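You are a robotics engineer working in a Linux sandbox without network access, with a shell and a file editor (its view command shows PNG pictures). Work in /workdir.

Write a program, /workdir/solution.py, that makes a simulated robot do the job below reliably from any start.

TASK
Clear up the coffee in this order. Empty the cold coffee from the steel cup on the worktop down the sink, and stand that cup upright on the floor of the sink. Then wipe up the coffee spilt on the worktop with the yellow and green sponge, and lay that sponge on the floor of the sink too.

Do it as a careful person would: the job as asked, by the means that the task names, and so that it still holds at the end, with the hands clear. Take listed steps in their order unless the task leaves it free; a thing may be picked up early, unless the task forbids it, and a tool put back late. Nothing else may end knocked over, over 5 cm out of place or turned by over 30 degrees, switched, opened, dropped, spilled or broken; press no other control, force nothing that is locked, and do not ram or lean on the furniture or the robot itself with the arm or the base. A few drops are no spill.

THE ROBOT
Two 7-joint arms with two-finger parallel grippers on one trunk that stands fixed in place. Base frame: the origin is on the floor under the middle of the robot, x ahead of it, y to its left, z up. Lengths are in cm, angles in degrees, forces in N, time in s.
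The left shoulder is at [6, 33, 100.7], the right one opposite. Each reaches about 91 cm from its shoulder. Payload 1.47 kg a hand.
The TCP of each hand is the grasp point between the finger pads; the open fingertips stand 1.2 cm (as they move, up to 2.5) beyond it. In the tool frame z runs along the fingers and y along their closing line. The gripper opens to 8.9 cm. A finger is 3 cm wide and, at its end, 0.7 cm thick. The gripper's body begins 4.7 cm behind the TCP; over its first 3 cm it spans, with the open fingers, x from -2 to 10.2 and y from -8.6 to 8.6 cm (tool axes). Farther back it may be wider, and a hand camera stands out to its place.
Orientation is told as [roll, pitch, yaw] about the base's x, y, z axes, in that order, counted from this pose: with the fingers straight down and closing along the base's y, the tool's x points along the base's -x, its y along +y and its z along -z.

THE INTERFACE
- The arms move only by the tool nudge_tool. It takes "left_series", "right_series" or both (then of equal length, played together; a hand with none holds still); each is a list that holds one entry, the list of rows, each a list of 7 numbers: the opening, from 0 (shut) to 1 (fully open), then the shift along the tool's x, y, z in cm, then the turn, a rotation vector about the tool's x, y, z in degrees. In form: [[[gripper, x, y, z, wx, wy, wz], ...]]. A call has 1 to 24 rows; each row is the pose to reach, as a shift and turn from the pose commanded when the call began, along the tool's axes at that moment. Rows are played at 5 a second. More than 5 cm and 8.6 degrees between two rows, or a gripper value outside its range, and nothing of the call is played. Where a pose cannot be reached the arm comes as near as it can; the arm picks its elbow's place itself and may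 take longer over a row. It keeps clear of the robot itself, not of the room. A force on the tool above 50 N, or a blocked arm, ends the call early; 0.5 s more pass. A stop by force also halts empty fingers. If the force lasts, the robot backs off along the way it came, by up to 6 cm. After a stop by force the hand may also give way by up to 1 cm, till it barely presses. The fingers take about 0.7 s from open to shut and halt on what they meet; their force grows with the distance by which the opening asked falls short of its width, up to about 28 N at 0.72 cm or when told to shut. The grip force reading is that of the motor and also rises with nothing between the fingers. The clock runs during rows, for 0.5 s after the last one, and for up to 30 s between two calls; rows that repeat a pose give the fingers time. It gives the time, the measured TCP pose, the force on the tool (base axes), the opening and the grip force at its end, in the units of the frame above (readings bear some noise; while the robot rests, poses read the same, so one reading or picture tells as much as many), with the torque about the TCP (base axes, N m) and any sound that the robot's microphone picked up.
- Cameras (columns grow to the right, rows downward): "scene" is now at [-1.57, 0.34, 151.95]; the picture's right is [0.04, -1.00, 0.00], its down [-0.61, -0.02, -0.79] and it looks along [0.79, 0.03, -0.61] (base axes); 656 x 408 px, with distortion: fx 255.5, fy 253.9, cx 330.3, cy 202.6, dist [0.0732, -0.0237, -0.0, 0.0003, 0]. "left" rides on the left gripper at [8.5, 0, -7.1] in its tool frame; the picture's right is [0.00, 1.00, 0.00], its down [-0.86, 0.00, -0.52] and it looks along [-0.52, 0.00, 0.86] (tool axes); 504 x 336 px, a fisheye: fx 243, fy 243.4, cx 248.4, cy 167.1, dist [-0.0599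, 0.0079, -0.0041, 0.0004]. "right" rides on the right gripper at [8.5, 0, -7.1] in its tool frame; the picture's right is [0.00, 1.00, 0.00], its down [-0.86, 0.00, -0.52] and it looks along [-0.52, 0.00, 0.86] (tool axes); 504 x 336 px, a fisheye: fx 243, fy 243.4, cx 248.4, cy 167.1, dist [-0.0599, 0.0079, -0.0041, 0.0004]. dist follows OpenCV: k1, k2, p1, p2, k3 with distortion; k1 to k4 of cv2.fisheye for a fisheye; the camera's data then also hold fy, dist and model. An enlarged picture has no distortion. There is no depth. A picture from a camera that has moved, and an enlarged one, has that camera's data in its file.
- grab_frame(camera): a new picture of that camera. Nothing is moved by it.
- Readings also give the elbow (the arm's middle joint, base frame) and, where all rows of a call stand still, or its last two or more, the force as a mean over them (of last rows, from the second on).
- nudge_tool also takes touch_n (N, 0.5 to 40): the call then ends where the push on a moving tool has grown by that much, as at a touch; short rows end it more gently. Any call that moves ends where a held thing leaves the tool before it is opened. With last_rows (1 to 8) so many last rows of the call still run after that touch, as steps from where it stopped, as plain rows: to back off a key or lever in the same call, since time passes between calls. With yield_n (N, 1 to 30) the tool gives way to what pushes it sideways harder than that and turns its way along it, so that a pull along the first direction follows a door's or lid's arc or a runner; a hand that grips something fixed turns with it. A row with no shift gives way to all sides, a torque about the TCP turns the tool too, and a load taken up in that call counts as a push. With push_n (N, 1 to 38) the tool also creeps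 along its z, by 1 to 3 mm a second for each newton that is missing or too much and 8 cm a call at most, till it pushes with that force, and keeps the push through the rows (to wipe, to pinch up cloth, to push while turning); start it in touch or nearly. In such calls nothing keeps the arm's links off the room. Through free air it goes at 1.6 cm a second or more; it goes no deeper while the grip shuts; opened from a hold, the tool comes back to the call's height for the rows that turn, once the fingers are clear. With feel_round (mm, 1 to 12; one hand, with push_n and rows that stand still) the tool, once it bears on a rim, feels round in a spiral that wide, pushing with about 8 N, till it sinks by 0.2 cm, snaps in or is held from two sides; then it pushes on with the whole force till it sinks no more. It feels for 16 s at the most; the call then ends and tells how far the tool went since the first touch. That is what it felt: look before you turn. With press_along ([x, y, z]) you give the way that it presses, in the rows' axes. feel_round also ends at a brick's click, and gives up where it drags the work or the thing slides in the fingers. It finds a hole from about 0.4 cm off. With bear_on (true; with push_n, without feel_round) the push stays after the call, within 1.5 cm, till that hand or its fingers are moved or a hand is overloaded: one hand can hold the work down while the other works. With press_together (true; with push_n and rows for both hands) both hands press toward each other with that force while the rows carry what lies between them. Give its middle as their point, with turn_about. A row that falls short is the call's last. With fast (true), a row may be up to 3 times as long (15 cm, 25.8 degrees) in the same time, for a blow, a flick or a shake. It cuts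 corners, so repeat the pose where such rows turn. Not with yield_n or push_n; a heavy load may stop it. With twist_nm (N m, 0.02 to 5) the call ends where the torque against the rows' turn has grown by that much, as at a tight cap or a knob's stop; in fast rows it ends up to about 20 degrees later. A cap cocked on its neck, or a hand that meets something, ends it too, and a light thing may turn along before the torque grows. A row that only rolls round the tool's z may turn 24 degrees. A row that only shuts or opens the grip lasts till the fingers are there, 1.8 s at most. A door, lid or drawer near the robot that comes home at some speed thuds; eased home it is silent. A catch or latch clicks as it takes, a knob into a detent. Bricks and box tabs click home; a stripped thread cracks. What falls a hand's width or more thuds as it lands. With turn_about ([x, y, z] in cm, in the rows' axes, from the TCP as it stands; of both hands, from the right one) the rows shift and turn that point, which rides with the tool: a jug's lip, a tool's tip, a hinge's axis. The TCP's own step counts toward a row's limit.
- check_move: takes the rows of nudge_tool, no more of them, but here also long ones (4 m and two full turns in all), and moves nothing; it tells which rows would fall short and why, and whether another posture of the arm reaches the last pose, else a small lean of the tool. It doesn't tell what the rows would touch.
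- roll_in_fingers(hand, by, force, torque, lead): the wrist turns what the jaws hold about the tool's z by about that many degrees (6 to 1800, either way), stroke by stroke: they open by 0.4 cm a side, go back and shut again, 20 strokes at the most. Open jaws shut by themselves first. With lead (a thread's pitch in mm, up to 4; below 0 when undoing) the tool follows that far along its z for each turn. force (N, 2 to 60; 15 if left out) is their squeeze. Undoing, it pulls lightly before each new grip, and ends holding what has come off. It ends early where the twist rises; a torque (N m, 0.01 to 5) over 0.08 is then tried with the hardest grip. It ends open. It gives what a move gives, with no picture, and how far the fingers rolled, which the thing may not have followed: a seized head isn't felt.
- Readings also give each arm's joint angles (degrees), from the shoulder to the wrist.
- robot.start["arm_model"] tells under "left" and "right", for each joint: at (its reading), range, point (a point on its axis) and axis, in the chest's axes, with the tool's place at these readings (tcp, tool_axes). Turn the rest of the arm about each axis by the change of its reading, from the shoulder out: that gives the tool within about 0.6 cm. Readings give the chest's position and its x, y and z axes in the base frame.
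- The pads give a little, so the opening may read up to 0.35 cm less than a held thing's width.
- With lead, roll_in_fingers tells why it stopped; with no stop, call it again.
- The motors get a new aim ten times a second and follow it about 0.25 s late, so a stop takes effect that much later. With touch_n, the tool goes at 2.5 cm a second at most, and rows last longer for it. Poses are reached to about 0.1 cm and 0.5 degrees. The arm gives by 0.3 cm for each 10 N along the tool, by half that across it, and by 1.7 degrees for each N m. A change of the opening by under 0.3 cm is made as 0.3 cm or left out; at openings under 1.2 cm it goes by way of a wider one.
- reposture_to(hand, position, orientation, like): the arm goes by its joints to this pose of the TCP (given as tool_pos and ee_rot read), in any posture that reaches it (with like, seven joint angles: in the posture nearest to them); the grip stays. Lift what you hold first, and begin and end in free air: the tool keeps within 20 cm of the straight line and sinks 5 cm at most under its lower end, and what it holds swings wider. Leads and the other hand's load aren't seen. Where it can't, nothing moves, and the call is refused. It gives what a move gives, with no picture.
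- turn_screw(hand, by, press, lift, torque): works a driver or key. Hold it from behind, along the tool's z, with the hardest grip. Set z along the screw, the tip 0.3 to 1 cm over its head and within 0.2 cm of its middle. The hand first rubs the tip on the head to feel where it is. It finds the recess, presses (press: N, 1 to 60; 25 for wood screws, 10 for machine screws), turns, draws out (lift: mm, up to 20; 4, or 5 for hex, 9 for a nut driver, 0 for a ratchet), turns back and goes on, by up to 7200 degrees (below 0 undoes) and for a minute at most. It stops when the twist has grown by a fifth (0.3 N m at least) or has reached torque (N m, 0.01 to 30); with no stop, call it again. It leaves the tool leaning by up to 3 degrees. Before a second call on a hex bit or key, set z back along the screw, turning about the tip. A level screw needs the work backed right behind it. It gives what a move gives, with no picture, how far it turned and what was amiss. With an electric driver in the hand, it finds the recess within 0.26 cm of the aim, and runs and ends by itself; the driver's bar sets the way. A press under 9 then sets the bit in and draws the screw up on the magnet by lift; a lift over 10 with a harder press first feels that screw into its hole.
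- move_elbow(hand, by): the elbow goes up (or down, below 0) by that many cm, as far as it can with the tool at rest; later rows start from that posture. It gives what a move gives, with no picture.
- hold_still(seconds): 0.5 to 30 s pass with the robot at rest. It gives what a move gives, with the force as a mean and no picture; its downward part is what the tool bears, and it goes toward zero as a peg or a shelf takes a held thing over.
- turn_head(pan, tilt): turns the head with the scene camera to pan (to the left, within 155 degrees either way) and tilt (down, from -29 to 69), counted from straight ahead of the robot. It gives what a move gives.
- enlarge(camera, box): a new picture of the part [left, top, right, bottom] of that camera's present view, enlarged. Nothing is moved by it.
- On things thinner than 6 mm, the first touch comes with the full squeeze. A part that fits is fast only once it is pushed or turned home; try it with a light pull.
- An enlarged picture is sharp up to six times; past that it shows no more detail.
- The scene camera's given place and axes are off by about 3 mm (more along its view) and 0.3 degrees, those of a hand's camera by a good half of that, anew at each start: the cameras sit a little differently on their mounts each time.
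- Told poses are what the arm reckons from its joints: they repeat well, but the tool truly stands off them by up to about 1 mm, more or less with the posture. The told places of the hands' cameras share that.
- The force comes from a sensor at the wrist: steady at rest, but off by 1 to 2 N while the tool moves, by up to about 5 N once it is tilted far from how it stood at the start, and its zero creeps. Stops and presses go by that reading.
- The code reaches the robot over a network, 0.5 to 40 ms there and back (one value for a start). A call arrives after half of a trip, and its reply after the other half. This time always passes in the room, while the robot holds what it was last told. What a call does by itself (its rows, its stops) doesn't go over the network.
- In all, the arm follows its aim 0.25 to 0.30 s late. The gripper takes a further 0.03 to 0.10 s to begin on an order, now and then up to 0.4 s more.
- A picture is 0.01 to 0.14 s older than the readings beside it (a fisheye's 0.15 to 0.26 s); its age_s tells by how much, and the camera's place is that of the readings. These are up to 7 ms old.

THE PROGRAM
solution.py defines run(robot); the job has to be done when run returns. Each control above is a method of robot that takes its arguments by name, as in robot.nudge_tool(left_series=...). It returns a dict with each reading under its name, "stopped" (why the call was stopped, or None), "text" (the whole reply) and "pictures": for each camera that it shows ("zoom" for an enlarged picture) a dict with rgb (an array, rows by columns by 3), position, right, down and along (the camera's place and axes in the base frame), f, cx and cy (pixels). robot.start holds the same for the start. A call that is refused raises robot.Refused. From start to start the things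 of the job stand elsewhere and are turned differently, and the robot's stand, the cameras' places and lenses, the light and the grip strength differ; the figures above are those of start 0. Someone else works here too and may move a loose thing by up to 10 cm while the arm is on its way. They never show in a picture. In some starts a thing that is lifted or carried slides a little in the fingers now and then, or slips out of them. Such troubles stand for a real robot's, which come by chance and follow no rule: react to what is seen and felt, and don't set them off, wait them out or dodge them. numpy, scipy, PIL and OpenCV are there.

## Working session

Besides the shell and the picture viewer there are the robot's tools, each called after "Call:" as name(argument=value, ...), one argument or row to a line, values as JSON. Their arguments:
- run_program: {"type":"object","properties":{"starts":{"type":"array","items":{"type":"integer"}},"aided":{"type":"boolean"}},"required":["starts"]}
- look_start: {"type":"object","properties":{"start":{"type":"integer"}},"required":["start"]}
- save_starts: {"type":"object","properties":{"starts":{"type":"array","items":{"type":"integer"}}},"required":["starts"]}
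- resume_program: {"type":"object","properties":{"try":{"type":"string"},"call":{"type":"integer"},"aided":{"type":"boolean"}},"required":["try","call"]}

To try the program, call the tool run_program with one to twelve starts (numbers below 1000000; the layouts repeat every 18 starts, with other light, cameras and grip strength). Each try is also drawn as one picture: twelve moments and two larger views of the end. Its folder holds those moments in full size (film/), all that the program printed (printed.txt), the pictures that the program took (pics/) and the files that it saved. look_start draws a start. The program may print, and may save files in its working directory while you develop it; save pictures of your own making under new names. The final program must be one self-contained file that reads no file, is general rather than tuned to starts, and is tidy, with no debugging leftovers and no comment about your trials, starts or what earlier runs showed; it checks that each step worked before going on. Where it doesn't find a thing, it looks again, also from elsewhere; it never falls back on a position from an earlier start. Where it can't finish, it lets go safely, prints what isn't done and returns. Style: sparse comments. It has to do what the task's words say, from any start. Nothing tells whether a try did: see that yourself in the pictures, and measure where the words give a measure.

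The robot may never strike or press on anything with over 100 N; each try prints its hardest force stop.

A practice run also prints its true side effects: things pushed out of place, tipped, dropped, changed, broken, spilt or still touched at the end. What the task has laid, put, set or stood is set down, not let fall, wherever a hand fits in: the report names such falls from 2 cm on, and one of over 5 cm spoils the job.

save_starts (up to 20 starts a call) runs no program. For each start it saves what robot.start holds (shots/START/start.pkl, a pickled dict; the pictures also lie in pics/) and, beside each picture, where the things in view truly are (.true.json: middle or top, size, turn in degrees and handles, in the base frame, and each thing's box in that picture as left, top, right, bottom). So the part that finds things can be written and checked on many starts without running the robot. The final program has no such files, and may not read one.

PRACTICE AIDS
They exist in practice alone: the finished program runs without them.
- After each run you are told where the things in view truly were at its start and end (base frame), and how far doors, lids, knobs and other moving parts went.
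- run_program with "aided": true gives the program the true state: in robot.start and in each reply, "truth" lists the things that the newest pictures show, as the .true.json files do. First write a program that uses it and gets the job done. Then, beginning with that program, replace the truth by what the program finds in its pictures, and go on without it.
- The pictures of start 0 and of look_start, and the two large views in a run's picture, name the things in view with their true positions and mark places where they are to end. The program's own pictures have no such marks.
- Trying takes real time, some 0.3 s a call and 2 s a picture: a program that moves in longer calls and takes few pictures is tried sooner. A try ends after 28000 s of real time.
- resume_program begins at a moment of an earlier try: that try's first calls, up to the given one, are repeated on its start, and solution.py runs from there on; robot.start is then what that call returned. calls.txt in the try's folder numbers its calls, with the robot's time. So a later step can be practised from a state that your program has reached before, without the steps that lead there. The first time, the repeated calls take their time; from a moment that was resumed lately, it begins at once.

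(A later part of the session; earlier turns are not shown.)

View /workdir/dev/v/a.png

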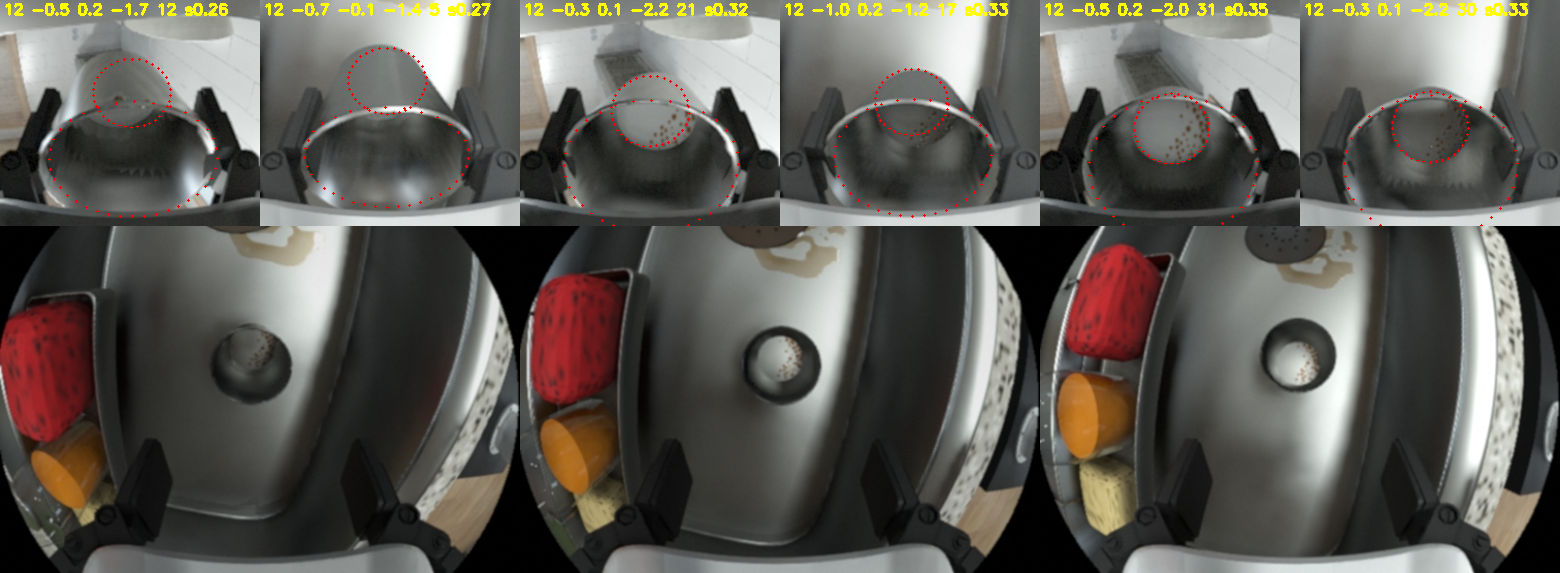

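```bash
cd /workdir; ls; ls dev; cat dev/build.sh; cat dev/p5_job.py
```

```text
dev
pics
runs
shots
solution.py
start0
v
base.py
brief.sh
build.sh
data.py
ex1.py
ex2.py
ex3.py
ex4.py
ex5.py
ex_common.py
final_a.py
full.py
inhand.py
inject.py
old2
old3
p1_geom.py
p2_see.py
p3_see.py
p4_arm.py
p5_job.py
plan1.py
plan2.py
plan3.py
plan4.py
plan5.py
replay.py
see.py
sheet.py
t1.py
t10.py
t11.py
t12.py
t13.py
t2.py
t3.py
t4.py
t5.py
t6.py
t7.py
t8.py
t9.py
v
viz.py
#!/bin/bash
# build.sh [final]
cd /workdir/dev
cat p1_geom.py p2_see.py p3_see.py p4_arm.py p5_job.py > full.py
if [ "$1" = final ]; then grep -v '# DBG' full.py | cat -s | python3 -c "
import sys,re
t=sys.stdin.read()
t=re.sub(r'\n\n(?=(def |class |EMPTY))', '\n\n\n', t)
sys.stdout.write(t)" > ../solution.py; else cp full.py ../solution.py; fi
python3 -m py_compile ../solution.py && wc -l ../solution.py; rm -rf ../__pycache__


EMPTY, STAND = "empty the cup down the sink", "stand the cup in the sink"
WIPE, LAY = "wipe up the spill", "lay the sponge in the sink"


class Job:
    def __init__(self, robot):
        self.robot = robot
        self.left, self.right = Arm(robot, "left"), Arm(robot, "right")
        self.to_do = [EMPTY, STAND, WIPE, LAY]
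        self.sink = self.head = self.spills = None
        self.pours = 0

    def do(self):
        self.park(self.right)
        self.park(self.left)
        self.locate_sink()
        self.persist(self.clear_cup)
        self.persist(self.clear_spill)

    def persist(self, step, tries=6):
        for remaining in reversed(range(tries)):
            try:
                return step()
            except Failed as trouble:
                if not remaining:
                    raise
                print(f"Trying again: {trouble}.")
                dbg("RETRY", trouble)  # DBG
                self.let_go()

    def let_go(self):
        """Sets down whatever is held and takes both hands away."""
        for arm, own_load in ((self.left, "cup"), (self.right, "sponge")):
            if arm.load == own_load and self.sink.holds(arm.position, -4):
                self.put_in_sink(arm)
            elif arm.load:
                arm.set_down(WORKTOP)
            elif arm.grip < 1:
                arm.release()
            self.park(arm)

    def park(self, arm):
        rest = np.array([29.0, 59 * arm.side, 120]), aim(45 * arm.side, 10)
        if np.linalg.norm(arm.position - rest[0]) < 1:
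            return
        if self.sink and self.sink.holds(arm.position):
            arm.back_off(WORKTOP + 7)
            arm.move(self.before_sink(arm.pose))
        elif self.sink:
            arm.back_off(WORKTOP + 16)
            arm.move(self.gate(arm))
        arm.swing(rest)

    def before_sink(self, pose):
        return self.sink.point(-19, self.sink.local(pose[0])[1], WORKTOP + 22), pose[1]

    def gate(self, arm):
        """Over the worktop's front edge: the arm swings no farther out than this, for the tap's sake."""
        if arm is self.left:
            return self.sink.pose(-24, -21, WORKTOP + 25, -30, 35)
        return self.sink.pose(-20, -62, WORKTOP + 25, 10, 22)

    def locate_sink(self):
        for pan, tilt in ((-8, 40), (12, 44), (-20, 36)):
            self.robot.turn_head(pan=pan, tilt=tilt)
            self.head = View(self.robot.grab_frame(camera="scene")["pictures"]["scene"])
            score, sink = find_sink(self.head, (66, 28), (18, 24), np.arange(-6, 6.1, 1.5))
            dbg("sink", round(score, 2), sink.middle, sink.yaw)  # DBG
            if score > 0.45:
                self.sink = sink
                return
        raise Failed("the sink was not found")

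    def zoom(self, points):
        pixels = self.head.project(points).reshape(-1, 2)
        size = self.head.usable.shape[::-1]
        box = np.r_[np.maximum(pixels.min(0), 0), np.minimum(pixels.max(0), size)]
        return View(self.robot.enlarge(camera="scene", box=box.astype(int).tolist())["pictures"]["zoom"])

    def worktop_views(self):
        """Pictures of the worktop right of the sink: by the head, then by the right hand from above."""
        yield self.zoom([self.sink.point(x, y, WORKTOP + z) for x in (-24, 30) for y in (-25, -96) for z in (0, 8)])
        for x, y in ((-14, -48), (-14, -72), (-3, -52)):
            self.right.swing(self.gate(self.right))
            self.right.move(self.sink.pose(x, y, WORKTOP + 27, 0, 35))
            yield self.right.look()

    def first_usable(self, arm, approaches):
        for poses in approaches:
            if all(map(self.sink.has_room, poses)) and arm.reaches(*poses):
                return poses
        raise OutOfReach(f"the {arm.hand} hand cannot get at it")

    def sink_place(self, arm):
        """The pose from which the arm lowers its load into the sink."""
        if arm is self.left:
            return self.sink.pose(-4.8, 2, WORKTOP, -80, CUP_LEAN)
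        choices = (-6.5, -21.5, 30, 0), (-5.5, -21.5, 40, 8), (-5, -21.5, 42, 15), (-4.8, -23, 42, 15)
        for x, y, heading, lean in choices:
            above, below = (self.sink.pose(x, y, z, heading, lean) for z in (WORKTOP + 6, SINK_FLOOR + GRASP["sponge"]))
            if arm.reaches(above, below):
                break
        return above

    def under_tap(self):
        return self.sink.pose(-5.5, -5, WORKTOP + 2, -60, CUP_LEAN)

    def put_in_sink(self, arm):
        arm.has_been_in_sink = True
        place = self.sink_place(arm)
        if arm.position[2] > WORKTOP and arm.load == "cup":
            arm.move(self.under_tap(), place)
            lean = np.clip(upright_lean(arm.look(), arm.pose), 0, CUP_LEAN)
            arm.move((place[0], aim(bearing(place[1][:, 0]), lean)))
        elif arm.position[2] > WORKTOP:
            arm.move(place)
        arm.set_down(SINK_FLOOR)

    def retake(self, arm, find, grasp):
        """Lifts the load out of the sink again if an earlier attempt left it at its place there."""
        if not arm.has_been_in_sink:
            return False
        place = self.sink_place(arm)
        lookout = backed(place, WORKTOP + 6 - place[0][2])
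        arm.swing(self.before_sink(lookout))
        arm.move(lookout)
        thing = find(arm.look(), place[0], SINK_FLOOR, 5)
        if thing is None or not grasp(arm, thing):
            self.park(arm)
            return False
        arm.move((at(arm.position, WORKTOP + 1), arm.rotation), step=2)
        return True

    def clear_cup(self):
        if self.retake(self.left, cup_from_above, self.grasp_cup):
            self.left.move(self.under_tap(), step=2)
        else:
            if self.take_cup() is self.right:
                self.bring_cup_nearer()
            self.carry_cup_to_sink()
        tipped = self.pour()
        covered = self.stand_cup()
        if covered > 0.5 or (self.pours < 3 and (tipped < 95 or covered > 0.05)):
            raise Failed("coffee stays in the cup")
        self.done(EMPTY, STAND)
        self.park(self.left)

    def cup_approach(self, arm, rim):
        def approach(shift, heading, lean):
            pose = rim + shift + (GRASP["cup"] - CUP_HEIGHT) * Z, aim(heading, lean)
            return [backed(pose, HOVER), backed(pose, NEAR), pose]

        heading = arm.toward(rim) if rim[2] > WORKTOP else bearing(self.sink_place(arm)[1][:, 0])
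        if arm is self.right:
            return self.first_usable(arm, (approach(0, heading, lean) for lean in (20, 30, 40, 48)))
        ahead = turn(Z, heading) @ X   # brings the rim to the middle of the leaning fingers
        asides = (0,) if rim[2] > WORKTOP else (0, 0.6, -0.6)
        return self.first_usable(arm, (approach(ahead + aside * X, heading, CUP_LEAN) for aside in asides))

    def grasp_cup(self, arm, rim):
        """Takes the cup if it is seen round this place."""
        def find(view, near):
            return cup_from_above(view, near, near[2] - CUP_HEIGHT, 12)

        if not arm.close_in(rim, self.cup_approach, find):
            return False
        arm.set_grip(0.0)
        if not (arm.feels_load() and 6 < arm.read("opening") < 7.7):
            raise Failed("the cup is not in the fingers")
        arm.load = "cup"
        arm.move((arm.position + 2 * Z, arm.rotation), step=1, gentle=True)
        return True

    def reach_for_cup(self, arm, rim):
        self.cup_approach(arm, rim)
        self.park(self.left if arm is self.right else self.right)
        arm.swing(self.gate(arm))
        if self.grasp_cup(arm, rim):
            return True
        self.park(arm)
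        return False

    def take_cup(self):
        """Finds and lifts the cup, with the left hand where that reaches; tells with which."""
        middle = self.sink.point(1, -53, WORKTOP)
        for view in self.worktop_views():
            if view.fisheye:
                rims = [cup_from_above(view, middle, WORKTOP, 26)]
            else:
                rims = cup_candidates(view, middle, (27, 25))[:3]
            dbg("cups", [None if r is None else r.round(1) for r in rims])  # DBG
            for rim in (r for r in rims if r is not None):
                for arm in (self.left, self.right):
                    try:
                        if self.reach_for_cup(arm, rim):
                            return arm
                        break
                    except OutOfReach:
                        self.park(arm)
        raise Failed("the cup was not found within reach")

    def bring_cup_nearer(self):
        """The right hand stands the cup beside the sink, where the left one takes it."""
        arm = self.right
        spots = [self.sink.point(x, y, WORKTOP) for y in (-43, -47) for x in (-2, -4, -6)]
        spots = [s for s in spots if self.left.reaches((s + (1, -2, GRASP["cup"]), aim(self.left.toward(s), CUP_LEAN)))]
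        if not spots:
            raise Failed("there is no place that both hands reach")
        view = self.zoom([s + 12 * d for s in spots for d in (X, Y, -X, -Y)])
        spot = next((s for s in spots if is_bare(view, s, CUP_FOOT + 1)), spots[0])
        self.draw_cup_forward(arm)
        swung = turn(Z, arm.toward(spot) - bearing(arm.rotation[:, 0])) @ arm.rotation
        self.carry_cup(arm, (at(spot, arm.position[2]), swung))
        arm.set_down(WORKTOP)
        arm.back_off(WORKTOP + 16)
        if not self.reach_for_cup(self.left, spot + CUP_HEIGHT * Z):
            raise Failed("the cup is not where it was stood")

    def draw_cup_forward(self, arm):
        """Clear of what stands at the back of the worktop."""
        x, y, z = self.sink.local(arm.position)
        if x > 3:
            y = min(y, BESIDE_SINK) if arm is self.right else y
            self.carry_cup(arm, (self.sink.point(0, y, z), arm.rotation))

    def carry_cup(self, arm, pose):
        """Low over the worktop and by feel: a cup that comes down on it is stood there, not dragged on."""
        start = arm.pose
        if arm.follow([pose], 1.5, 3, touch_n=1.5) or self.sink.holds(arm.position, CUP_FOOT + 1):
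            return
        if self.sink.holds(arm.position, -4):
            arm.move(start, step=1)
        arm.set_down(WORKTOP)
        raise Failed("the cup touched something on the way")

    def carry_cup_to_sink(self):
        arm = self.left
        self.draw_cup_forward(arm)
        x, y, z = self.sink.local(arm.position)
        if y < BESIDE_SINK - 2:
            self.carry_cup(arm, (self.sink.point(np.clip(x, -5, -2), BESIDE_SINK, z), arm.rotation))
        self.carry_cup(arm, self.sink.pose(-6, -23, z, -35, CUP_LEAN))

    def pour(self):
        """Tips the cup to the left, low over the drain and clear of the tap; tells by what angle."""
        arm = self.left
        arm.has_been_in_sink = True
        swing = [self.sink.pose(-6, -23, WORKTOP + 3, -35 + 145 * t, CUP_LEAN * (1 - t) ** 2)
                 for t in np.linspace(0, 1, 10)]
        tip = [self.sink.pose(x, -24, WORKTOP + z, 110, lean)
               for x, z, lean in ((-5.5, -1, -25), (-3.5, -2, -45), (-2.5, -1.5, -60), (-1.5, 1, -75), (-1, 3, -POUR))]
        way = swing + tip

        def come_back():
            reached = int(np.argmin([angle_between(arm.rotation, rotation) for _, rotation in way]))
            arm.move(*way[reached::-1])

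        try:
            arm.move(way[0], step=1.5, gentle=True)
            arm.move(*swing[1:], degrees=6)
            arm.move(*tip, degrees=3)
            self.robot.hold_still(seconds=2)
            tipped = POUR + upright_lean(arm.look(), arm.pose)
            come_back()
        except Failed:
            come_back()
            raise
        self.pours += 1
        return tipped

    def stand_cup(self):
        """Tells how much of the cup's bottom is still covered with coffee."""
        arm = self.left
        self.put_in_sink(arm)
        place = arm.position
        arm.back_off(WORKTOP + 3)
        view = arm.look()
        rim = cup_from_above(view, place, SINK_FLOOR, 8)
        if rim is None:
            raise Failed("the cup is not seen standing in the sink")
        dbg("coffee", coffee_share(view, rim).round(2), self.sink.local(rim).round(1))  # DBG
        return coffee_share(view, rim)

    def clear_spill(self):
        if self.spills is None:
            self.spills = self.locate_spills()
        if not self.retake(self.right, find_sponge, self.grasp_sponge):
            self.take_sponge()
            while self.spills:
                self.wipe_up(self.spills[0])
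                self.spills.pop(0)
            self.done(WIPE)
            self.right.has_been_in_sink = True
            self.right.move(self.sink.pose(-9, -38, WORKTOP + 5.5, 20, 0))
        self.lay_sponge()

    def locate_spills(self):
        for view in self.worktop_views():
            spills = find_spills(view, self.sink)
            dbg("spills", [(s.min(0)[:2].round(1), s.max(0)[:2].round(1)) for s in spills])  # DBG
            if spills:
                return spills
        raise Failed("the spill was not found")

    def sponge_approach(self, arm, sponge):
        grasp = at(sponge, sponge[2] + GRASP["sponge"])
        toward = arm.toward(grasp)

        def pose(lean):
            return grasp, aim(toward, lean) @ aim(toward).T @ aim(sponge[3])

        slant = 12 if grasp[2] > WORKTOP else 0
        return self.first_usable(arm, ([backed(pose(lean + slant), HOVER), backed(pose(lean), NEAR), pose(lean)]
                                       for lean in (0, 10, 20, 30, 40)))

    def grasp_sponge(self, arm, sponge):
        """Takes the sponge across its width if it is seen round this place."""
        def facing(seen, usual):
            if seen is not None:
                seen[3] = usual + (seen[3] - usual + 90) % 180 - 90
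            return seen

        def find(view, near):
            return facing(find_sponge(view, near, near[2], 12), np.clip(near[3], 40, 65))

        if not arm.close_in(facing(sponge, 55), self.sponge_approach, find):
            return False
        arm.set_grip(0.45)
        if not arm.feels_load():
            raise Failed("the sponge is not in the fingers")
        arm.load = "sponge"
        arm.move((arm.position + 2 * Z, arm.rotation), step=1)
        return True

    def take_sponge(self):
        arm = self.right
        for view in self.worktop_views():
            sponge = find_sponge(view, self.sink.point(0, -64, WORKTOP), WORKTOP, (20, 28))
            dbg("sponge", None if sponge is None else sponge.round(1))  # DBG
            if sponge is not None:
                arm.swing(self.gate(arm))
                if self.grasp_sponge(arm, sponge):
                    break
                self.park(arm)
        else:
            raise Failed("the sponge was not found")
        if angle_between(arm.rotation, aim(bearing(arm.rotation[:, 0]))) > 5:
            # Taken at a slant from afar: it is laid nearer and taken again from straight above.
            nearer = at(arm.pivots[0], arm.position[2]) + 63 * turn(Z, arm.toward(arm.position)) @ X
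            arm.move((nearer, arm.rotation), step=2)
            arm.set_down(WORKTOP)
            arm.back_off(WORKTOP + GRASP["sponge"] + HOVER)
            if not self.grasp_sponge(arm, np.r_[at(nearer, WORKTOP), bearing(arm.rotation[:, 0])]):
                raise Failed("the sponge is not where it was laid")

    def wipe_up(self, spill):
        arm, stain = self.right, spill
        low, high = spill.min(0), spill.max(0)
        aside = np.array([(low[0] + high[0]) / 2, low[1] - 10, WORKTOP + 5.5])
        corners = [(x, y, WORKTOP) for x in (low[0] - 8, high[0] + 8) for y in (low[1] - 8, high[1] + 8)]
        for least_tint in (0.02, 0.02, 0.025, 0.03, 0.04, 0.05):
            self.wipe(stain)
            arm.move((at(arm.position, aside[2]), aim(0)), (aside, aim(0)))
            stain = find_film(self.zoom(corners), spill, least_tint)
            arm.look()  # DBG
            if not len(stain):
                return
        raise Failed("coffee stays on the worktop")

    def wipe(self, stain):
        """Slow strokes to and fro in overlapping lanes, pressing lightly."""
        arm = self.right
        (front, right, _), (back, left, _) = stain.min(0), stain.max(0)
        spare = max(back - front - 5, 0)
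        lanes = (front + back) / 2 + np.linspace(-spare, spare, int(np.ceil(spare / 4)) + 1) / 2
        start = lanes[0], right - 2
        arm.move((at(start, WORKTOP + GRASP["sponge"] + 2), aim(0)))
        if arm.feel((at(start, WORKTOP + 1.5), aim(0)), 4, step=0.3) < 0.2:
            raise Failed("the sponge does not bear on the worktop")
        for lane in lanes:
            for y in (left + 0.5, right - 1):
                height = arm.position[2]
                arm.move((np.array([lane, arm.position[1], height]), aim(0)), (np.array([lane, y, height]), aim(0)),
                         step=0.65, push_n=7)

    def lay_sponge(self):
        arm = self.right
        self.put_in_sink(arm)
        place = arm.position
        arm.back_off(WORKTOP + 3)
        if find_sponge(arm.look(), place, SINK_FLOOR, 6) is None:
            raise Failed("the sponge is not seen lying in the sink")
        self.done(LAY)
        self.park(arm)

    def done(self, *steps):
        self.to_do = [step for step in self.to_do if step not in steps]


def run(robot):
    job = Job(robot)
    try:
        job.do()
    except (Failed, robot.Refused) as trouble:
        print(f"Stopped: {trouble}.")
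        try:
            job.let_go()
        except (Failed, robot.Refused) as more:
            print(f"The hands could not be cleared: {more}.")
    print("Not done: " + ", ".join(job.to_do) + "." if job.to_do else "All done.")
```

```bash
cd /workdir; cat dev/p1_geom.py dev/p4_arm.py
```

```text
"""Empty the steel cup down the sink and stand it there, wipe up the spill, lay the sponge in the sink.

Lengths are in cm and angles in degrees, in the base frame unless said otherwise.
"""
import cv2
import numpy as np
from scipy import ndimage
from scipy.spatial.transform import Rotation, Slerp

WORKTOP, SINK_FLOOR = 88.0, 70.2     # heights
BASIN = (-16.3, 16.3, -33.9, 33.9)   # front, back, right and left edge, from the basin's middle
CORNER = 7.0
FLANGE = (-19.6, 24.0, -38.4, 38.4)
CADDY = (6.3, -4.0)                  # its front and right edge; it hangs on the basin's back wall
CUP_RADIUS, CUP_HEIGHT, CUP_FOOT = 3.55, 7.5, 2.6
SPONGE = (9.0, 6.0, 3.2)
GRASP = {"cup": 5.5, "sponge": 3.1}  # height of the TCP over what they rest on
BESIDE_SINK = -42.0                  # where a cup stands clear of the flange, from the basin's middle
CUP_LEAN, POUR = 30, 82              # lean of the hand that carries the cup, and backward as it pours
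HOVER, NEAR = 11.5, 4.8              # heights over a grasp from which the hand looks
LEEWAY = ((2.5, 2.5, 1, 15), (1, 1, 1, 8), (0.8, 0.8, 1, 10))   # misaim borne at each of the three looks

X, Y, Z = np.eye(3)
REST = np.diag([-1.0, 1.0, -1.0])
GRIPPER = np.array([(0, 8.6, -6.5), (0, -8.6, -6.5), (10.7, 0, -7)])   # its outermost points, in the tool's axes
def dbg(*a):  # DBG
    with open("log.txt", "a") as f: print(*a, file=f)  # DBG


class Failed(Exception):
    pass


class OutOfReach(Failed):
    pass


def turn(axis, angle):
    return Rotation.from_rotvec(np.radians(angle) * np.asarray(axis, float)).as_matrix()


def aim(heading, lean=0.0):
    """Fingers down, swung by `lean` toward `heading`; the hand's camera is on the heading's side."""
    return turn(Z, heading) @ turn(Y, -lean) @ np.diag([1.0, -1.0, -1.0])


def angle_between(a, b):
    return np.degrees(Rotation.from_matrix(a.T @ b).magnitude())


def backed(pose, rise):
    """The pose drawn back along its fingers till it stands so much higher."""
    position, rotation = pose
    return position + rotation[:, 2] * rise / rotation[2, 2], rotation


def at(xy, z):
    return np.array([xy[0], xy[1], z], float)


def bearing(vector):
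    return np.degrees(np.arctan2(vector[1], vector[0]))


def gap(a, b):
    return np.hypot(a[0] - b[0], a[1] - b[1])


class View:
    """A picture with its camera's model."""

    def __init__(self, picture):
        self.rgb = np.asarray(picture["rgb"], np.float32)
        self.position = np.array(picture["position"], float)
        self.axes = np.array([picture[k] for k in ("right", "down", "along")], float)
        self.focal = np.array([picture["f"], picture.get("fy", picture["f"])])
        self.middle = np.array([picture["cx"], picture["cy"]])
        self.dist = np.array(picture.get("dist", np.zeros(5)), float)
        self.fisheye = picture.get("model") == "fisheye"
        self.usable = np.ones(self.rgb.shape[:2], np.uint8)
        if self.fisheye:
            rows, cols = np.indices(self.usable.shape)
            self.usable[np.hypot(cols - self.middle[0], rows - self.middle[1]) > 0.98 * self.focal[0]] = 0
            self.usable[int(0.9 * len(rows)):] = 0   # the gripper's body

    def project(self, points):
        x, y, z = np.moveaxis((np.asarray(points, float) - self.position) @ self.axes.T, -1, 0)
        k = self.dist
        if self.fisheye:
            off = np.hypot(x, y) + 1e-9
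            angle = np.minimum(np.arctan2(off, z), 1.5)
            scale = angle * np.polyval([k[3], k[2], k[1], k[0], 1], angle ** 2) / off
        else:
            z = np.maximum(z, 1e-3)
            scale = np.polyval([k[4], k[1], k[0], 1], np.minimum((x * x + y * y) / z ** 2, 3.0)) / z
        return np.stack([x * scale, y * scale], -1) * self.focal + self.middle


class Plan:
    """A view redrawn to scale on a plane through `middle`, spanned by the first two of `axes`."""

    def __init__(self, view, middle, half, cell, axes=np.eye(3)):
        along = [np.arange(-h, h + cell / 2, cell) for h in np.broadcast_to(half, 2)]
        self.cell = cell
        self.points = middle + along[0][:, None, None] * axes[:, 0] + along[1][None, :, None] * axes[:, 1]
        pixels = np.clip(view.project(self.points), -9, 9999).astype(np.float32)
        self.rgb = cv2.remap(view.rgb, pixels, None, cv2.INTER_LINEAR, borderMode=cv2.BORDER_REPLICATE)
        self.seen = cv2.remap(view.usable, pixels, None, cv2.INTER_NEAREST) > 0

    def disc(self, radius):
        size = 2 * max(1, round(radius / self.cell)) + 1
        return cv2.getStructuringElement(cv2.MORPH_ELLIPSE, (size, size))

    def blur(self, image, sigma):
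        return cv2.GaussianBlur(image.astype(np.float32), (0, 0), sigma / self.cell)

    def shade(self):
        return np.log(self.rgb.mean(2) + 10)

    def colour(self):
        """Logs of red to green and of blue to green, zero on the picture's prevailing grey."""
        logs = np.log(self.blur(self.rgb, self.cell) + 6)
        tint = logs[..., [0, 2]] - logs[..., [1]]
        grey = self.seen & (np.abs(tint).max(2) < 0.2) & (self.rgb.max(2) < 250) & (self.rgb.min(2) > 40)
        if grey.sum() > 50:
            tint -= np.median(tint[grey], axis=0)
        return tint[..., 0], tint[..., 1]

    def patches(self, mask, least):
        """The connected parts of a mask that cover at least so many square cm."""
        labels, count = ndimage.label(mask & self.seen)
        sizes = np.bincount(labels.ravel(), minlength=count + 1) * self.cell ** 2
        return [labels == k for k in range(1, count + 1) if sizes[k] >= least]

    def area(self, mask):
        return mask.sum() * self.cell ** 2


def ring_scores(plan, radius, sharpness):
    """How well the edges round each cell follow a circle, light or dark: about 0 to 1."""
    du, dv = np.gradient(plan.blur(plan.shade(), sharpness), plan.cell)
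    size = np.hypot(du, dv) + 1e-9
    weight = plan.seen / (size * (size + 0.03 / sharpness))
    n = int((radius + 3 * sharpness) / plan.cell) + 1
    u, v = np.mgrid[-n:n + 1, -n:n + 1] * plan.cell
    off = np.hypot(u, v) + 1e-9
    ring = np.exp(-0.5 * ((off - radius) / sharpness) ** 2)
    ring /= ring.sum()

    def spread(image, kernel):
        return cv2.filter2D(image.astype(np.float32), -1, kernel.astype(np.float32), borderType=cv2.BORDER_CONSTANT)

    fit = (spread(weight * (du * du - dv * dv), ring * (u * u - v * v) / off ** 2)
           + spread(weight * 2 * du * dv, ring * 2 * u * v / off ** 2))
    return fit / np.maximum(spread(plan.seen, ring), 0.7)


def peaks(plan, scores, count, apart=3.0):
    scores, found = scores.copy(), []
    for _ in range(count):
        best = np.unravel_index(scores.argmax(), scores.shape)
        found.append((float(scores[best]), plan.points[best]))
        scores[np.linalg.norm(plan.points - plan.points[best], axis=2) < apart] = -9
    return found


class Arm:
    def __init__(self, robot, hand):
        self.robot, self.hand, self.reading = robot, hand, robot.start
        self.side = 1 if hand == "left" else -1
        self.grip, self.load, self.has_been_in_sink = 1.0, None, False
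        model = robot.start["arm_model"][hand]
        chest, frame = np.array(robot.start["chest position"]), np.array(robot.start["chest axes"])
        self.zero, self.limits = np.array(model["at"]), np.array(model["range"])
        self.pivots, self.axes = chest + model["point"] @ frame, model["axis"] @ frame
        self.tool = chest + model["tcp"] @ frame, (model["tool_axes"] @ frame).T

    def read(self, name):
        return np.array(self.reading[f"{self.hand}_{name}"], float)

    @property
    def position(self):
        return self.read("tool_pos")

    @property
    def rotation(self):
        return Rotation.from_euler("xyz", self.read("ee_rot"), degrees=True).as_matrix() @ REST

    @property
    def pose(self):
        return self.position, self.rotation

    def toward(self, point):
        return bearing(point[:2] - self.pivots[0, :2])

    def forward(self, joints):
        """The tool's pose, and each joint's pivot and axis."""
        spin, shift, pivots, axes = np.eye(3), np.zeros(3), [], []
        turns = Rotation.from_rotvec(self.axes * np.radians(joints - self.zero)[:, None]).as_matrix()
        for pivot, axis, step in zip(self.pivots, self.axes, turns):
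            pivots.append(spin @ pivot + shift)
            axes.append(spin @ axis)
            shift = shift + spin @ (pivot - step @ pivot)
            spin = spin @ step
        return spin @ self.tool[0] + shift, spin @ self.tool[1], np.array(pivots), np.array(axes)

    def posture(self, pose):
        """Joint angles for a pose with the elbow up and well bent, or None."""
        toward = self.toward(pose[0])
        roll = (bearing(pose[1][:, 0]) - toward + 180) % 360 - 180
        joints = np.array([-self.side * toward, 10, 0, 90, 0, 70, self.side * roll])
        for _ in range(60):
            position, rotation, pivots, axes = self.forward(joints)
            error = np.r_[pose[0] - position, 20 * Rotation.from_matrix(pose[1] @ rotation.T).as_rotvec()]
            if np.linalg.norm(error) < 0.05:
                return joints if joints[3] > 45 else None
            slope = np.vstack([np.cross(axes, position - pivots).T, 20 * axes.T])
            change = np.degrees(slope.T @ np.linalg.solve(slope @ slope.T + np.eye(6), error))
            joints = np.clip(joints + change / max(1, np.abs(change).max() / 15), *(self.limits + (2, -2)).T)
        return None

    def reaches(self, *poses):
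        return all(self.posture(pose) is not None for pose in poses)

    def look(self):
        return View(self.robot.grab_frame(camera=self.hand)["pictures"][self.hand])

    def swing(self, pose):
        """Goes through free air by the joints."""
        joints = self.posture(pose)
        if joints is None:
            raise Failed(f"the {self.hand} arm does not reach")
        orientation = Rotation.from_matrix(pose[1] @ REST).as_euler("xyz", degrees=True)
        self.reading = self.robot.reposture_to(hand=self.hand, position=pose[0].tolist(),
                                               orientation=orientation.tolist(), like=joints.tolist())
        self.log("swing")  # DBG
        self.check_arrival(pose[0])

    def log(self, what):  # DBG
        dbg(f"{self.reading['clock']:.1f} {self.hand[0]} {what}", self.position.round(1), self.read("joint angles").round().astype(int), "F", self.read("force"), "o", self.read("opening"), self.read("grip_force"), "STOP " + self.reading["stopped"] if self.reading["stopped"] else "", self.reading.get("sound") or "")  # DBG

    def check_arrival(self, position):
        if np.linalg.norm(self.position - position) > 2:
            raise Failed(f"the {self.hand} arm was held up")

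    def feels_load(self):
        return self.read("opening") > 3 and self.read("grip_force") > 2.5

    def play(self, positions, rotations, **options):
        position, rotation = self.pose
        rows = np.c_[np.full(len(positions), self.grip), (positions - position) @ rotation,
                     Rotation.from_matrix(rotation.T @ rotations).as_rotvec(degrees=True)]
        self.reading = self.robot.nudge_tool(**{f"{self.hand}_series": [rows.tolist()]}, **options)
        self.log(f"{len(rows)} {options or ''}")  # DBG
        if self.load and not self.feels_load():
            load, self.load = self.load, None
            raise Failed(f"the {load} slipped out of the fingers")

    def follow(self, poses, step, degrees, gentle=False, **options):
        """Runs along straight legs through the poses; False if it was stopped on the way."""
        positions, rotations = zip(self.pose, *poses)
        legs = [max(np.linalg.norm(b - a) / step, angle_between(r, s) / degrees, 1e-3)
                for a, b, r, s in zip(positions, positions[1:], rotations, rotations[1:])]
        marks = np.cumsum([0] + legs)
        count = int(np.ceil(marks[-1] * (1.5 if gentle else 1)))
        calls = -(-count // 24)
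        share = np.linspace(0, 1, -(-count // calls) + 1)[1:]
        if gentle:
            share = share ** 2 * (3 - 2 * share)
        for call in range(calls):
            times = np.minimum((call + share) / calls, 1) * marks[-1]
            points = np.transpose([np.interp(times, marks, axis) for axis in np.transpose(positions)])
            self.play(points, Slerp(marks, Rotation.from_matrix(rotations))(times).as_matrix(), **options)
            if self.reading["stopped"] or ("touch_n" in options and np.linalg.norm(self.position - points[-1]) > 0.35):
                return False
        return True

    def move(self, *poses, step=3.5, degrees=7.0, **options):
        for _ in range(2):
            if self.follow(poses, step, degrees, **options):
                break
            poses = poses[np.argmin([np.linalg.norm(p - self.position) for p, _ in poses]):]
        self.check_arrival(poses[-1][0])

    def feel(self, pose, force, step=0.5):
        """Goes toward a pose till it touches something; tells how far short it stopped."""
        self.follow([pose], step, 3.0, touch_n=force)
        return np.linalg.norm(self.position - pose[0])

    def close_in(self, thing, approach, find):
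        """Steps down round a thing, aiming anew at each look, and starts over if the thing has moved."""
        stage = 0
        for _ in range(12):
            poses = approach(self, thing)
            if stage < 2:
                self.move(poses[stage])
            arrived = stage < 2 or self.feel(poses[2], 4) < 0.8
            seen = find(self.look(), thing)
            dbg("  seen", stage, None if seen is None else seen.round(1))  # DBG
            if seen is None and stage == 0:
                return False
            if seen is not None and arrived and np.all(np.abs(seen - thing) < LEEWAY[stage][:len(seen)]):
                stage += 1
            else:
                self.back_off(poses[0][0][2])
                stage = 0
            if stage == 3:
                return True
            thing = thing if seen is None else seen
        raise Failed("the fingers could not be set round it")

    def set_grip(self, grip):
        self.grip = grip
        self.play(self.position[None], self.rotation[None])

    def set_down(self, ground):
        """Lowers the load till it rests, and lets go."""
        position, rotation = self.pose
        height = ground + GRASP[self.load]
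        if position[2] > height + 4:
            self.feel((at(position, height + 3), rotation), 6)
        for force in (3, 6):
            self.feel((at(position, height - 2.5), rotation), force, step=0.3)
            if self.position[2] < height + 1.2:
                break
        self.release()

    def release(self):
        self.load = None
        self.set_grip(1.0)

    def back_off(self, height):
        if self.position[2] < height - 0.5:
            self.move(backed(self.pose, height - self.position[2]), step=2.5)
```

```bash
cd /workdir; grep -n "def carry_cup_to_sink" -A16 dev/old3/p5_job.py dev/old2/p5_job.py; grep -n "class Sink" -A45 dev/p2_see.py; grep -n "def coffee_share" -A25 dev/p3_see.py; ls runs; cat dev/brief.sh
```

```text
dev/old3/p5_job.py:249:    def carry_cup_to_sink(self):
dev/old3/p5_job.py-250-        """Low over the worktop; at its edge the cup's weight has to be on the hand still."""
dev/old3/p5_job.py-251-        arm = self.left
dev/old3/p5_job.py-252-        lifted = arm.read("force")[2]
dev/old3/p5_job.py-253-        self.draw_cup_forward(arm)
dev/old3/p5_job.py-254-        x, y, z = self.sink.local(arm.position)
dev/old3/p5_job.py-255-        if y < BESIDE_SINK - 2:
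dev/old3/p5_job.py-256-            arm.move((self.sink.point(np.clip(x, -5, -2), BESIDE_SINK, z), arm.rotation), step=2, gentle=True)
dev/old3/p5_job.py-257-        if arm.read("force")[2] > lifted + 1.2:
dev/old3/p5_job.py-258-            raise Failed("the cup slid down in the fingers")
dev/old3/p5_job.py-259-        arm.has_been_in_sink = True
dev/old3/p5_job.py-260-        arm.move(self.sink.pose(-6, -23, z, -35, CUP_LEAN), step=2, gentle=True)
dev/old3/p5_job.py-261-
dev/old3/p5_job.py-262-    def pour(self):
dev/old3/p5_job.py-263-        """Tips the cup to the left, low over the drain and clear of the tap; tells by what angle."""
dev/old3/p5_job.py-264-        arm = self.left
dev/old3/p5_job.py-265-        swing = [self.sink.pose(-6, -23, WORKTOP + 3, -35 + 145 * t, CUP_LEAN * (1 - t) ** 2) for t in np.linspace(0, 1, 10)]
--
dev/old2/p5_job.py:198:    def carry_cup_to_sink(self):
dev/old2/p5_job.py-199-        arm = self.left
dev/old2/p5_job.py-200-        self.draw_cup_forward(arm)
dev/old2/p5_job.py-201-        arm.move(self.sink.pose(-6, -23, arm.position[2], -35, CUP_LEAN), step=2, gentle=True)
dev/old2/p5_job.py-202-
dev/old2/p5_job.py-203-    def empty_cup(self):
dev/old2/p5_job.py-204-        """Swings the hand round the cup and tips it to the left, low over the drain and clear of the tap."""
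dev/old2/p5_job.py-205-        arm = self.left
dev/old2/p5_job.py-206-        swing = [self.sink.pose(-6, -23, WORKTOP + 3, -35 + 145 * t, CUP_LEAN * (1 - t) ** 2) for t in np.linspace(0, 1, 10)]
dev/old2/p5_job.py-207-        tip = [self.sink.pose(x, -24, WORKTOP + z, 110, lean)
dev/old2/p5_job.py-208-               for x, z, lean in ((-5.5, -1, -25), (-3.5, -2, -45), (-2.5, -1.5, -60), (-1.5, 1, -75), (-1, 3, -82))]
dev/old2/p5_job.py-209-        way = swing + tip
dev/old2/p5_job.py-210-
dev/old2/p5_job.py-211-        def come_back():
dev/old2/p5_job.py-212-            reached = int(np.argmin([angle_between(arm.rotation, rotation) for _, rotation in way]))
dev/old2/p5_job.py-213-            arm.move(*way[reached::-1])
dev/old2/p5_job.py-214-
63:class Sink:
64-    def __init__(self, middle, yaw):
65-        self.middle, self.yaw = np.array(middle[:2]), yaw
66-
67-    def point(self, x, y, z):
68-        return at(self.middle, z) + turn(Z, self.yaw) @ [x, y, 0]
69-
70-    def pose(self, x, y, z, heading, lean):
71-        return self.point(x, y, z), aim(heading + self.yaw, lean)
72-
73-    def local(self, points):
74-        return (points - at(self.middle, 0)) @ turn(Z, self.yaw)
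75-
76-    def holds(self, points, margin=0.0):
77-        x, y, _ = np.moveaxis(self.local(points), -1, 0)
78-        beyond = np.maximum([abs(x) - BASIN[1] + CORNER, abs(y) - BASIN[3] + CORNER], 0)
79-        return np.hypot(*beyond) < CORNER - margin
80-
81-    def has_room(self, pose):
82-        """Whether the open gripper keeps clear of the basin's walls and the caddy."""
83-        points = pose[0] + GRIPPER @ pose[1].T
84-        x, y, z = self.local(points).T
85-        return np.all((z > WORKTOP + 2) | self.holds(points, 0.5) & ((x < CADDY[0] - 0.5) | (y < CADDY[1] - 2)))
86-
87-
88-def sink_outline():
89-    """Points on the straight edges of the flange and the basin, each with its outward normal."""
90-    edges = []
91-    for (front, back, right, left), corner in ((FLANGE, 2), (BASIN, CORNER)):
92-        for y in np.arange(right + corner, left - 10, 1.0):
93-            edges += [(front, y, -1, 0), (back, y, 1, 0)]
94-        edges += [(x, right, 0, -1) for x in np.arange(front + corner, back - corner, 0.4)]
95-    return np.array(edges)
96-
97-
98-def find_sink(view, near, within, yaws):
99-    """The sink whose outline best parts the light worktop from the flange and that from the basin."""
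100-    plan = Plan(view, at(near, WORKTOP), np.add(within, (30, 44)), 0.2)
101-    shade = plan.blur(cv2.morphologyEx(plan.shade(), cv2.MORPH_CLOSE, plan.disc(0.6)), 0.2)
102-    slope = [np.tanh(g / 0.15) * plan.seen for g in np.gradient(shade, plan.cell)]
103-    edges, best = sink_outline(), (-1, None)
104-    half = np.round(np.divide((30, 44), plan.cell)).astype(int)
105-    inner = (slice(half[0], -half[0]), slice(half[1], -half[1]))
106-    for yaw in yaws:
107-        spin = turn(Z, yaw)[:2, :2]
108-        cells = np.round(edges[:, :2] @ spin.T / plan.cell).astype(int) + half
3:def coffee_share(view, rim):
4-    """How much of the standing cup's bottom is brown or dark, from 0 to 1."""
5-    plan = Plan(view, rim - (CUP_HEIGHT - 0.5) * Z, 8, 0.06)
6-    red, blue = plan.colour()
7-    shade = plan.shade()
8-    coffee = (red - blue > 0.1) | (shade < np.median(shade[plan.seen]) - 0.8)
9-    return coffee[np.linalg.norm(plan.points[..., :2] - rim[:2], axis=2) < 1.6].mean()
10-
11-
12-def find_sponge(view, near, ground, within):
13-    """The sponge as x, y, the height it lies on and the heading of its length, or None."""
14-    plan = Plan(view, at(near, ground + SPONGE[2]), np.add(within, 6), 0.12)
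15-    red, blue = plan.colour()
16-    shade = plan.blur(plan.shade(), 0.15)
17-    green = (red < -0.16) & (blue < -0.07)
18-    yellow = (np.abs(red - 0.1) < 0.17) & (blue < -0.4)
19-    dark = shade < np.median(shade[plan.seen]) - 0.15 if plan.seen.any() else green
20-    for mask in (green & dark, green, yellow):
21-        found = []
22-        for patch in plan.patches(cv2.morphologyEx(mask.astype(np.uint8), cv2.MORPH_OPEN, plan.disc(0.4)) > 0, 30):
23-            middle, size, heading = cv2.minAreaRect(plan.points[patch][:, :2].astype(np.float32))
24-            misfit = np.abs(np.sort(size)[::-1] / SPONGE[:2] - 1.05).max()
25-            if misfit < 0.25 and plan.area(patch) > 0.75 * size[0] * size[1]:
26-                found.append((misfit, (*middle, ground, heading + (90 if size[0] < size[1] else 0))))
27-        if found:
28-            return np.array(min(found)[1])
002_start0
003_start0
004_start0
005_start0
006_start10
006_start12
006_start19
006_start2
006_start3
006_start31
006_start33
006_start35
006_start4
006_start6
006_start8
006_start9
007_start37
007_start38
007_start48
008_start40
008_start41
008_start42
008_start45
008_start55
008_start56
009_start54
009_start57
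009_start61
009_start62
009_start64
009_start65
009_start67
009_start68
009_start69
009_start70
009_start71
010_start56
010_start65
010_start72
010_start74
011_start56
011_start72
011_start75
011_start76
011_start77
011_start78
011_start79
011_start80
011_start81
011_start82
011_start84
011_start85
012_start100
012_start101
012_start102
012_start103
012_start104
012_start105
012_start106
012_start107
012_start108
012_start109
012_start110
012_start111
013_start0
013_start10
013_start11
013_start13
013_start14
013_start15
013_start16
013_start17
013_start3
013_start9
014_start0
014_start17
014_start56
014_start76
014_start77
015_start0
015_start112
015_start113
015_start114
015_start115
015_start116
015_start117
015_start118
015_start119
015_start120
015_start121
015_start56
016_start122
016_start123
016_start124
016_start125
016_start126
016_start127
016_start128
016_start129
016_start130
017_start122
#!/bin/bash
# brief.sh runs/NNN
for d in "$@"; do echo -n "$(basename $d): "; grep -E "^in hand|^coffee|^film|RETRY|ring" $d/log.txt | sed 's/in hand/H/; s/ring //; s/film \[.* \([-0-9.]\+\) *\]/f\1/; s/  */ /g' | tr '\n' '|' | cut -c1-420; grep -E "^[0-9.]+ l " $d/log.txt | awk '{for(i=1;i<=NF;i++) if($i=="o" && $(i+1)>6 && $(i+1)<8) a[n++]=$(i+1)"/"$(i+2)} END{printf "   grip %s .. %s\n",a[0],a[n-1]}'; done
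```

```bash
cd /workdir; ls runs/016_start122 runs/016_start122/film runs/013_start0; cat runs/016_start122/printed.txt; cat runs/016_start122/calls.txt | head -40; for f in runs/016_start122/*.txt runs/016_start122/*.json; do echo $f; done
```

```text
runs/013_start0:
calls.txt
film
film.png
log.txt
pics
printed.txt
solution.py

runs/016_start122:
calls.txt
film
film.png
pics
printed.txt
solution.py

runs/016_start122/film:
00_0s.png
01_8s.png
02_21s.png
03_40s.png
04_52s.png
05_65s.png
06_77s.png
07_91s.png
08_103s.png
09_123s.png
10_140s.png
11_155s.png
Trying again: the cup slipped out of the fingers.
Trying again: the cup was not found within reach.
Trying again: the cup was not found within reach.
Trying again: the cup was not found within reach.
Trying again: the cup was not found within reach.
Stopped: the cup was not found within reach.
Not done: empty the cup down the sink, stand the cup in the sink, wipe up the spill, lay the sponge in the sink.
1 3.4 s reposture_to
2 6.7 s reposture_to
3 7.9 s turn_head
4 7.9 s grab_frame
5 8.3 s enlarge
6 10.9 s reposture_to
7 13.9 s nudge_tool
8 13.9 s grab_frame
9 15.4 s nudge_tool
10 15.4 s grab_frame
11 18.4 s nudge_tool
12 18.5 s grab_frame
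13 21.1 s nudge_tool
14 22.3 s nudge_tool
15 26.7 s nudge_tool
16 28.1 s nudge_tool
17 30.2 s nudge_tool
18 32.9 s reposture_to
19 32.9 s enlarge
20 35.7 s reposture_to
21 37.6 s nudge_tool
22 37.7 s grab_frame
23 39.5 s nudge_tool
24 42.2 s reposture_to
25 43.7 s reposture_to
26 45.4 s nudge_tool
27 45.4 s grab_frame
28 47.1 s reposture_to
29 48.6 s nudge_tool
30 48.7 s grab_frame
31 50.1 s reposture_to
32 51.9 s nudge_tool
33 51.9 s grab_frame
34 54.1 s nudge_tool
35 55.6 s reposture_to
36 55.7 s enlarge
37 58.4 s reposture_to
38 60.5 s nudge_tool
39 60.5 s grab_frame
40 62.4 s nudge_tool
runs/016_start122/calls.txt
runs/016_start122/printed.txt
runs/016_start122/*.json
```

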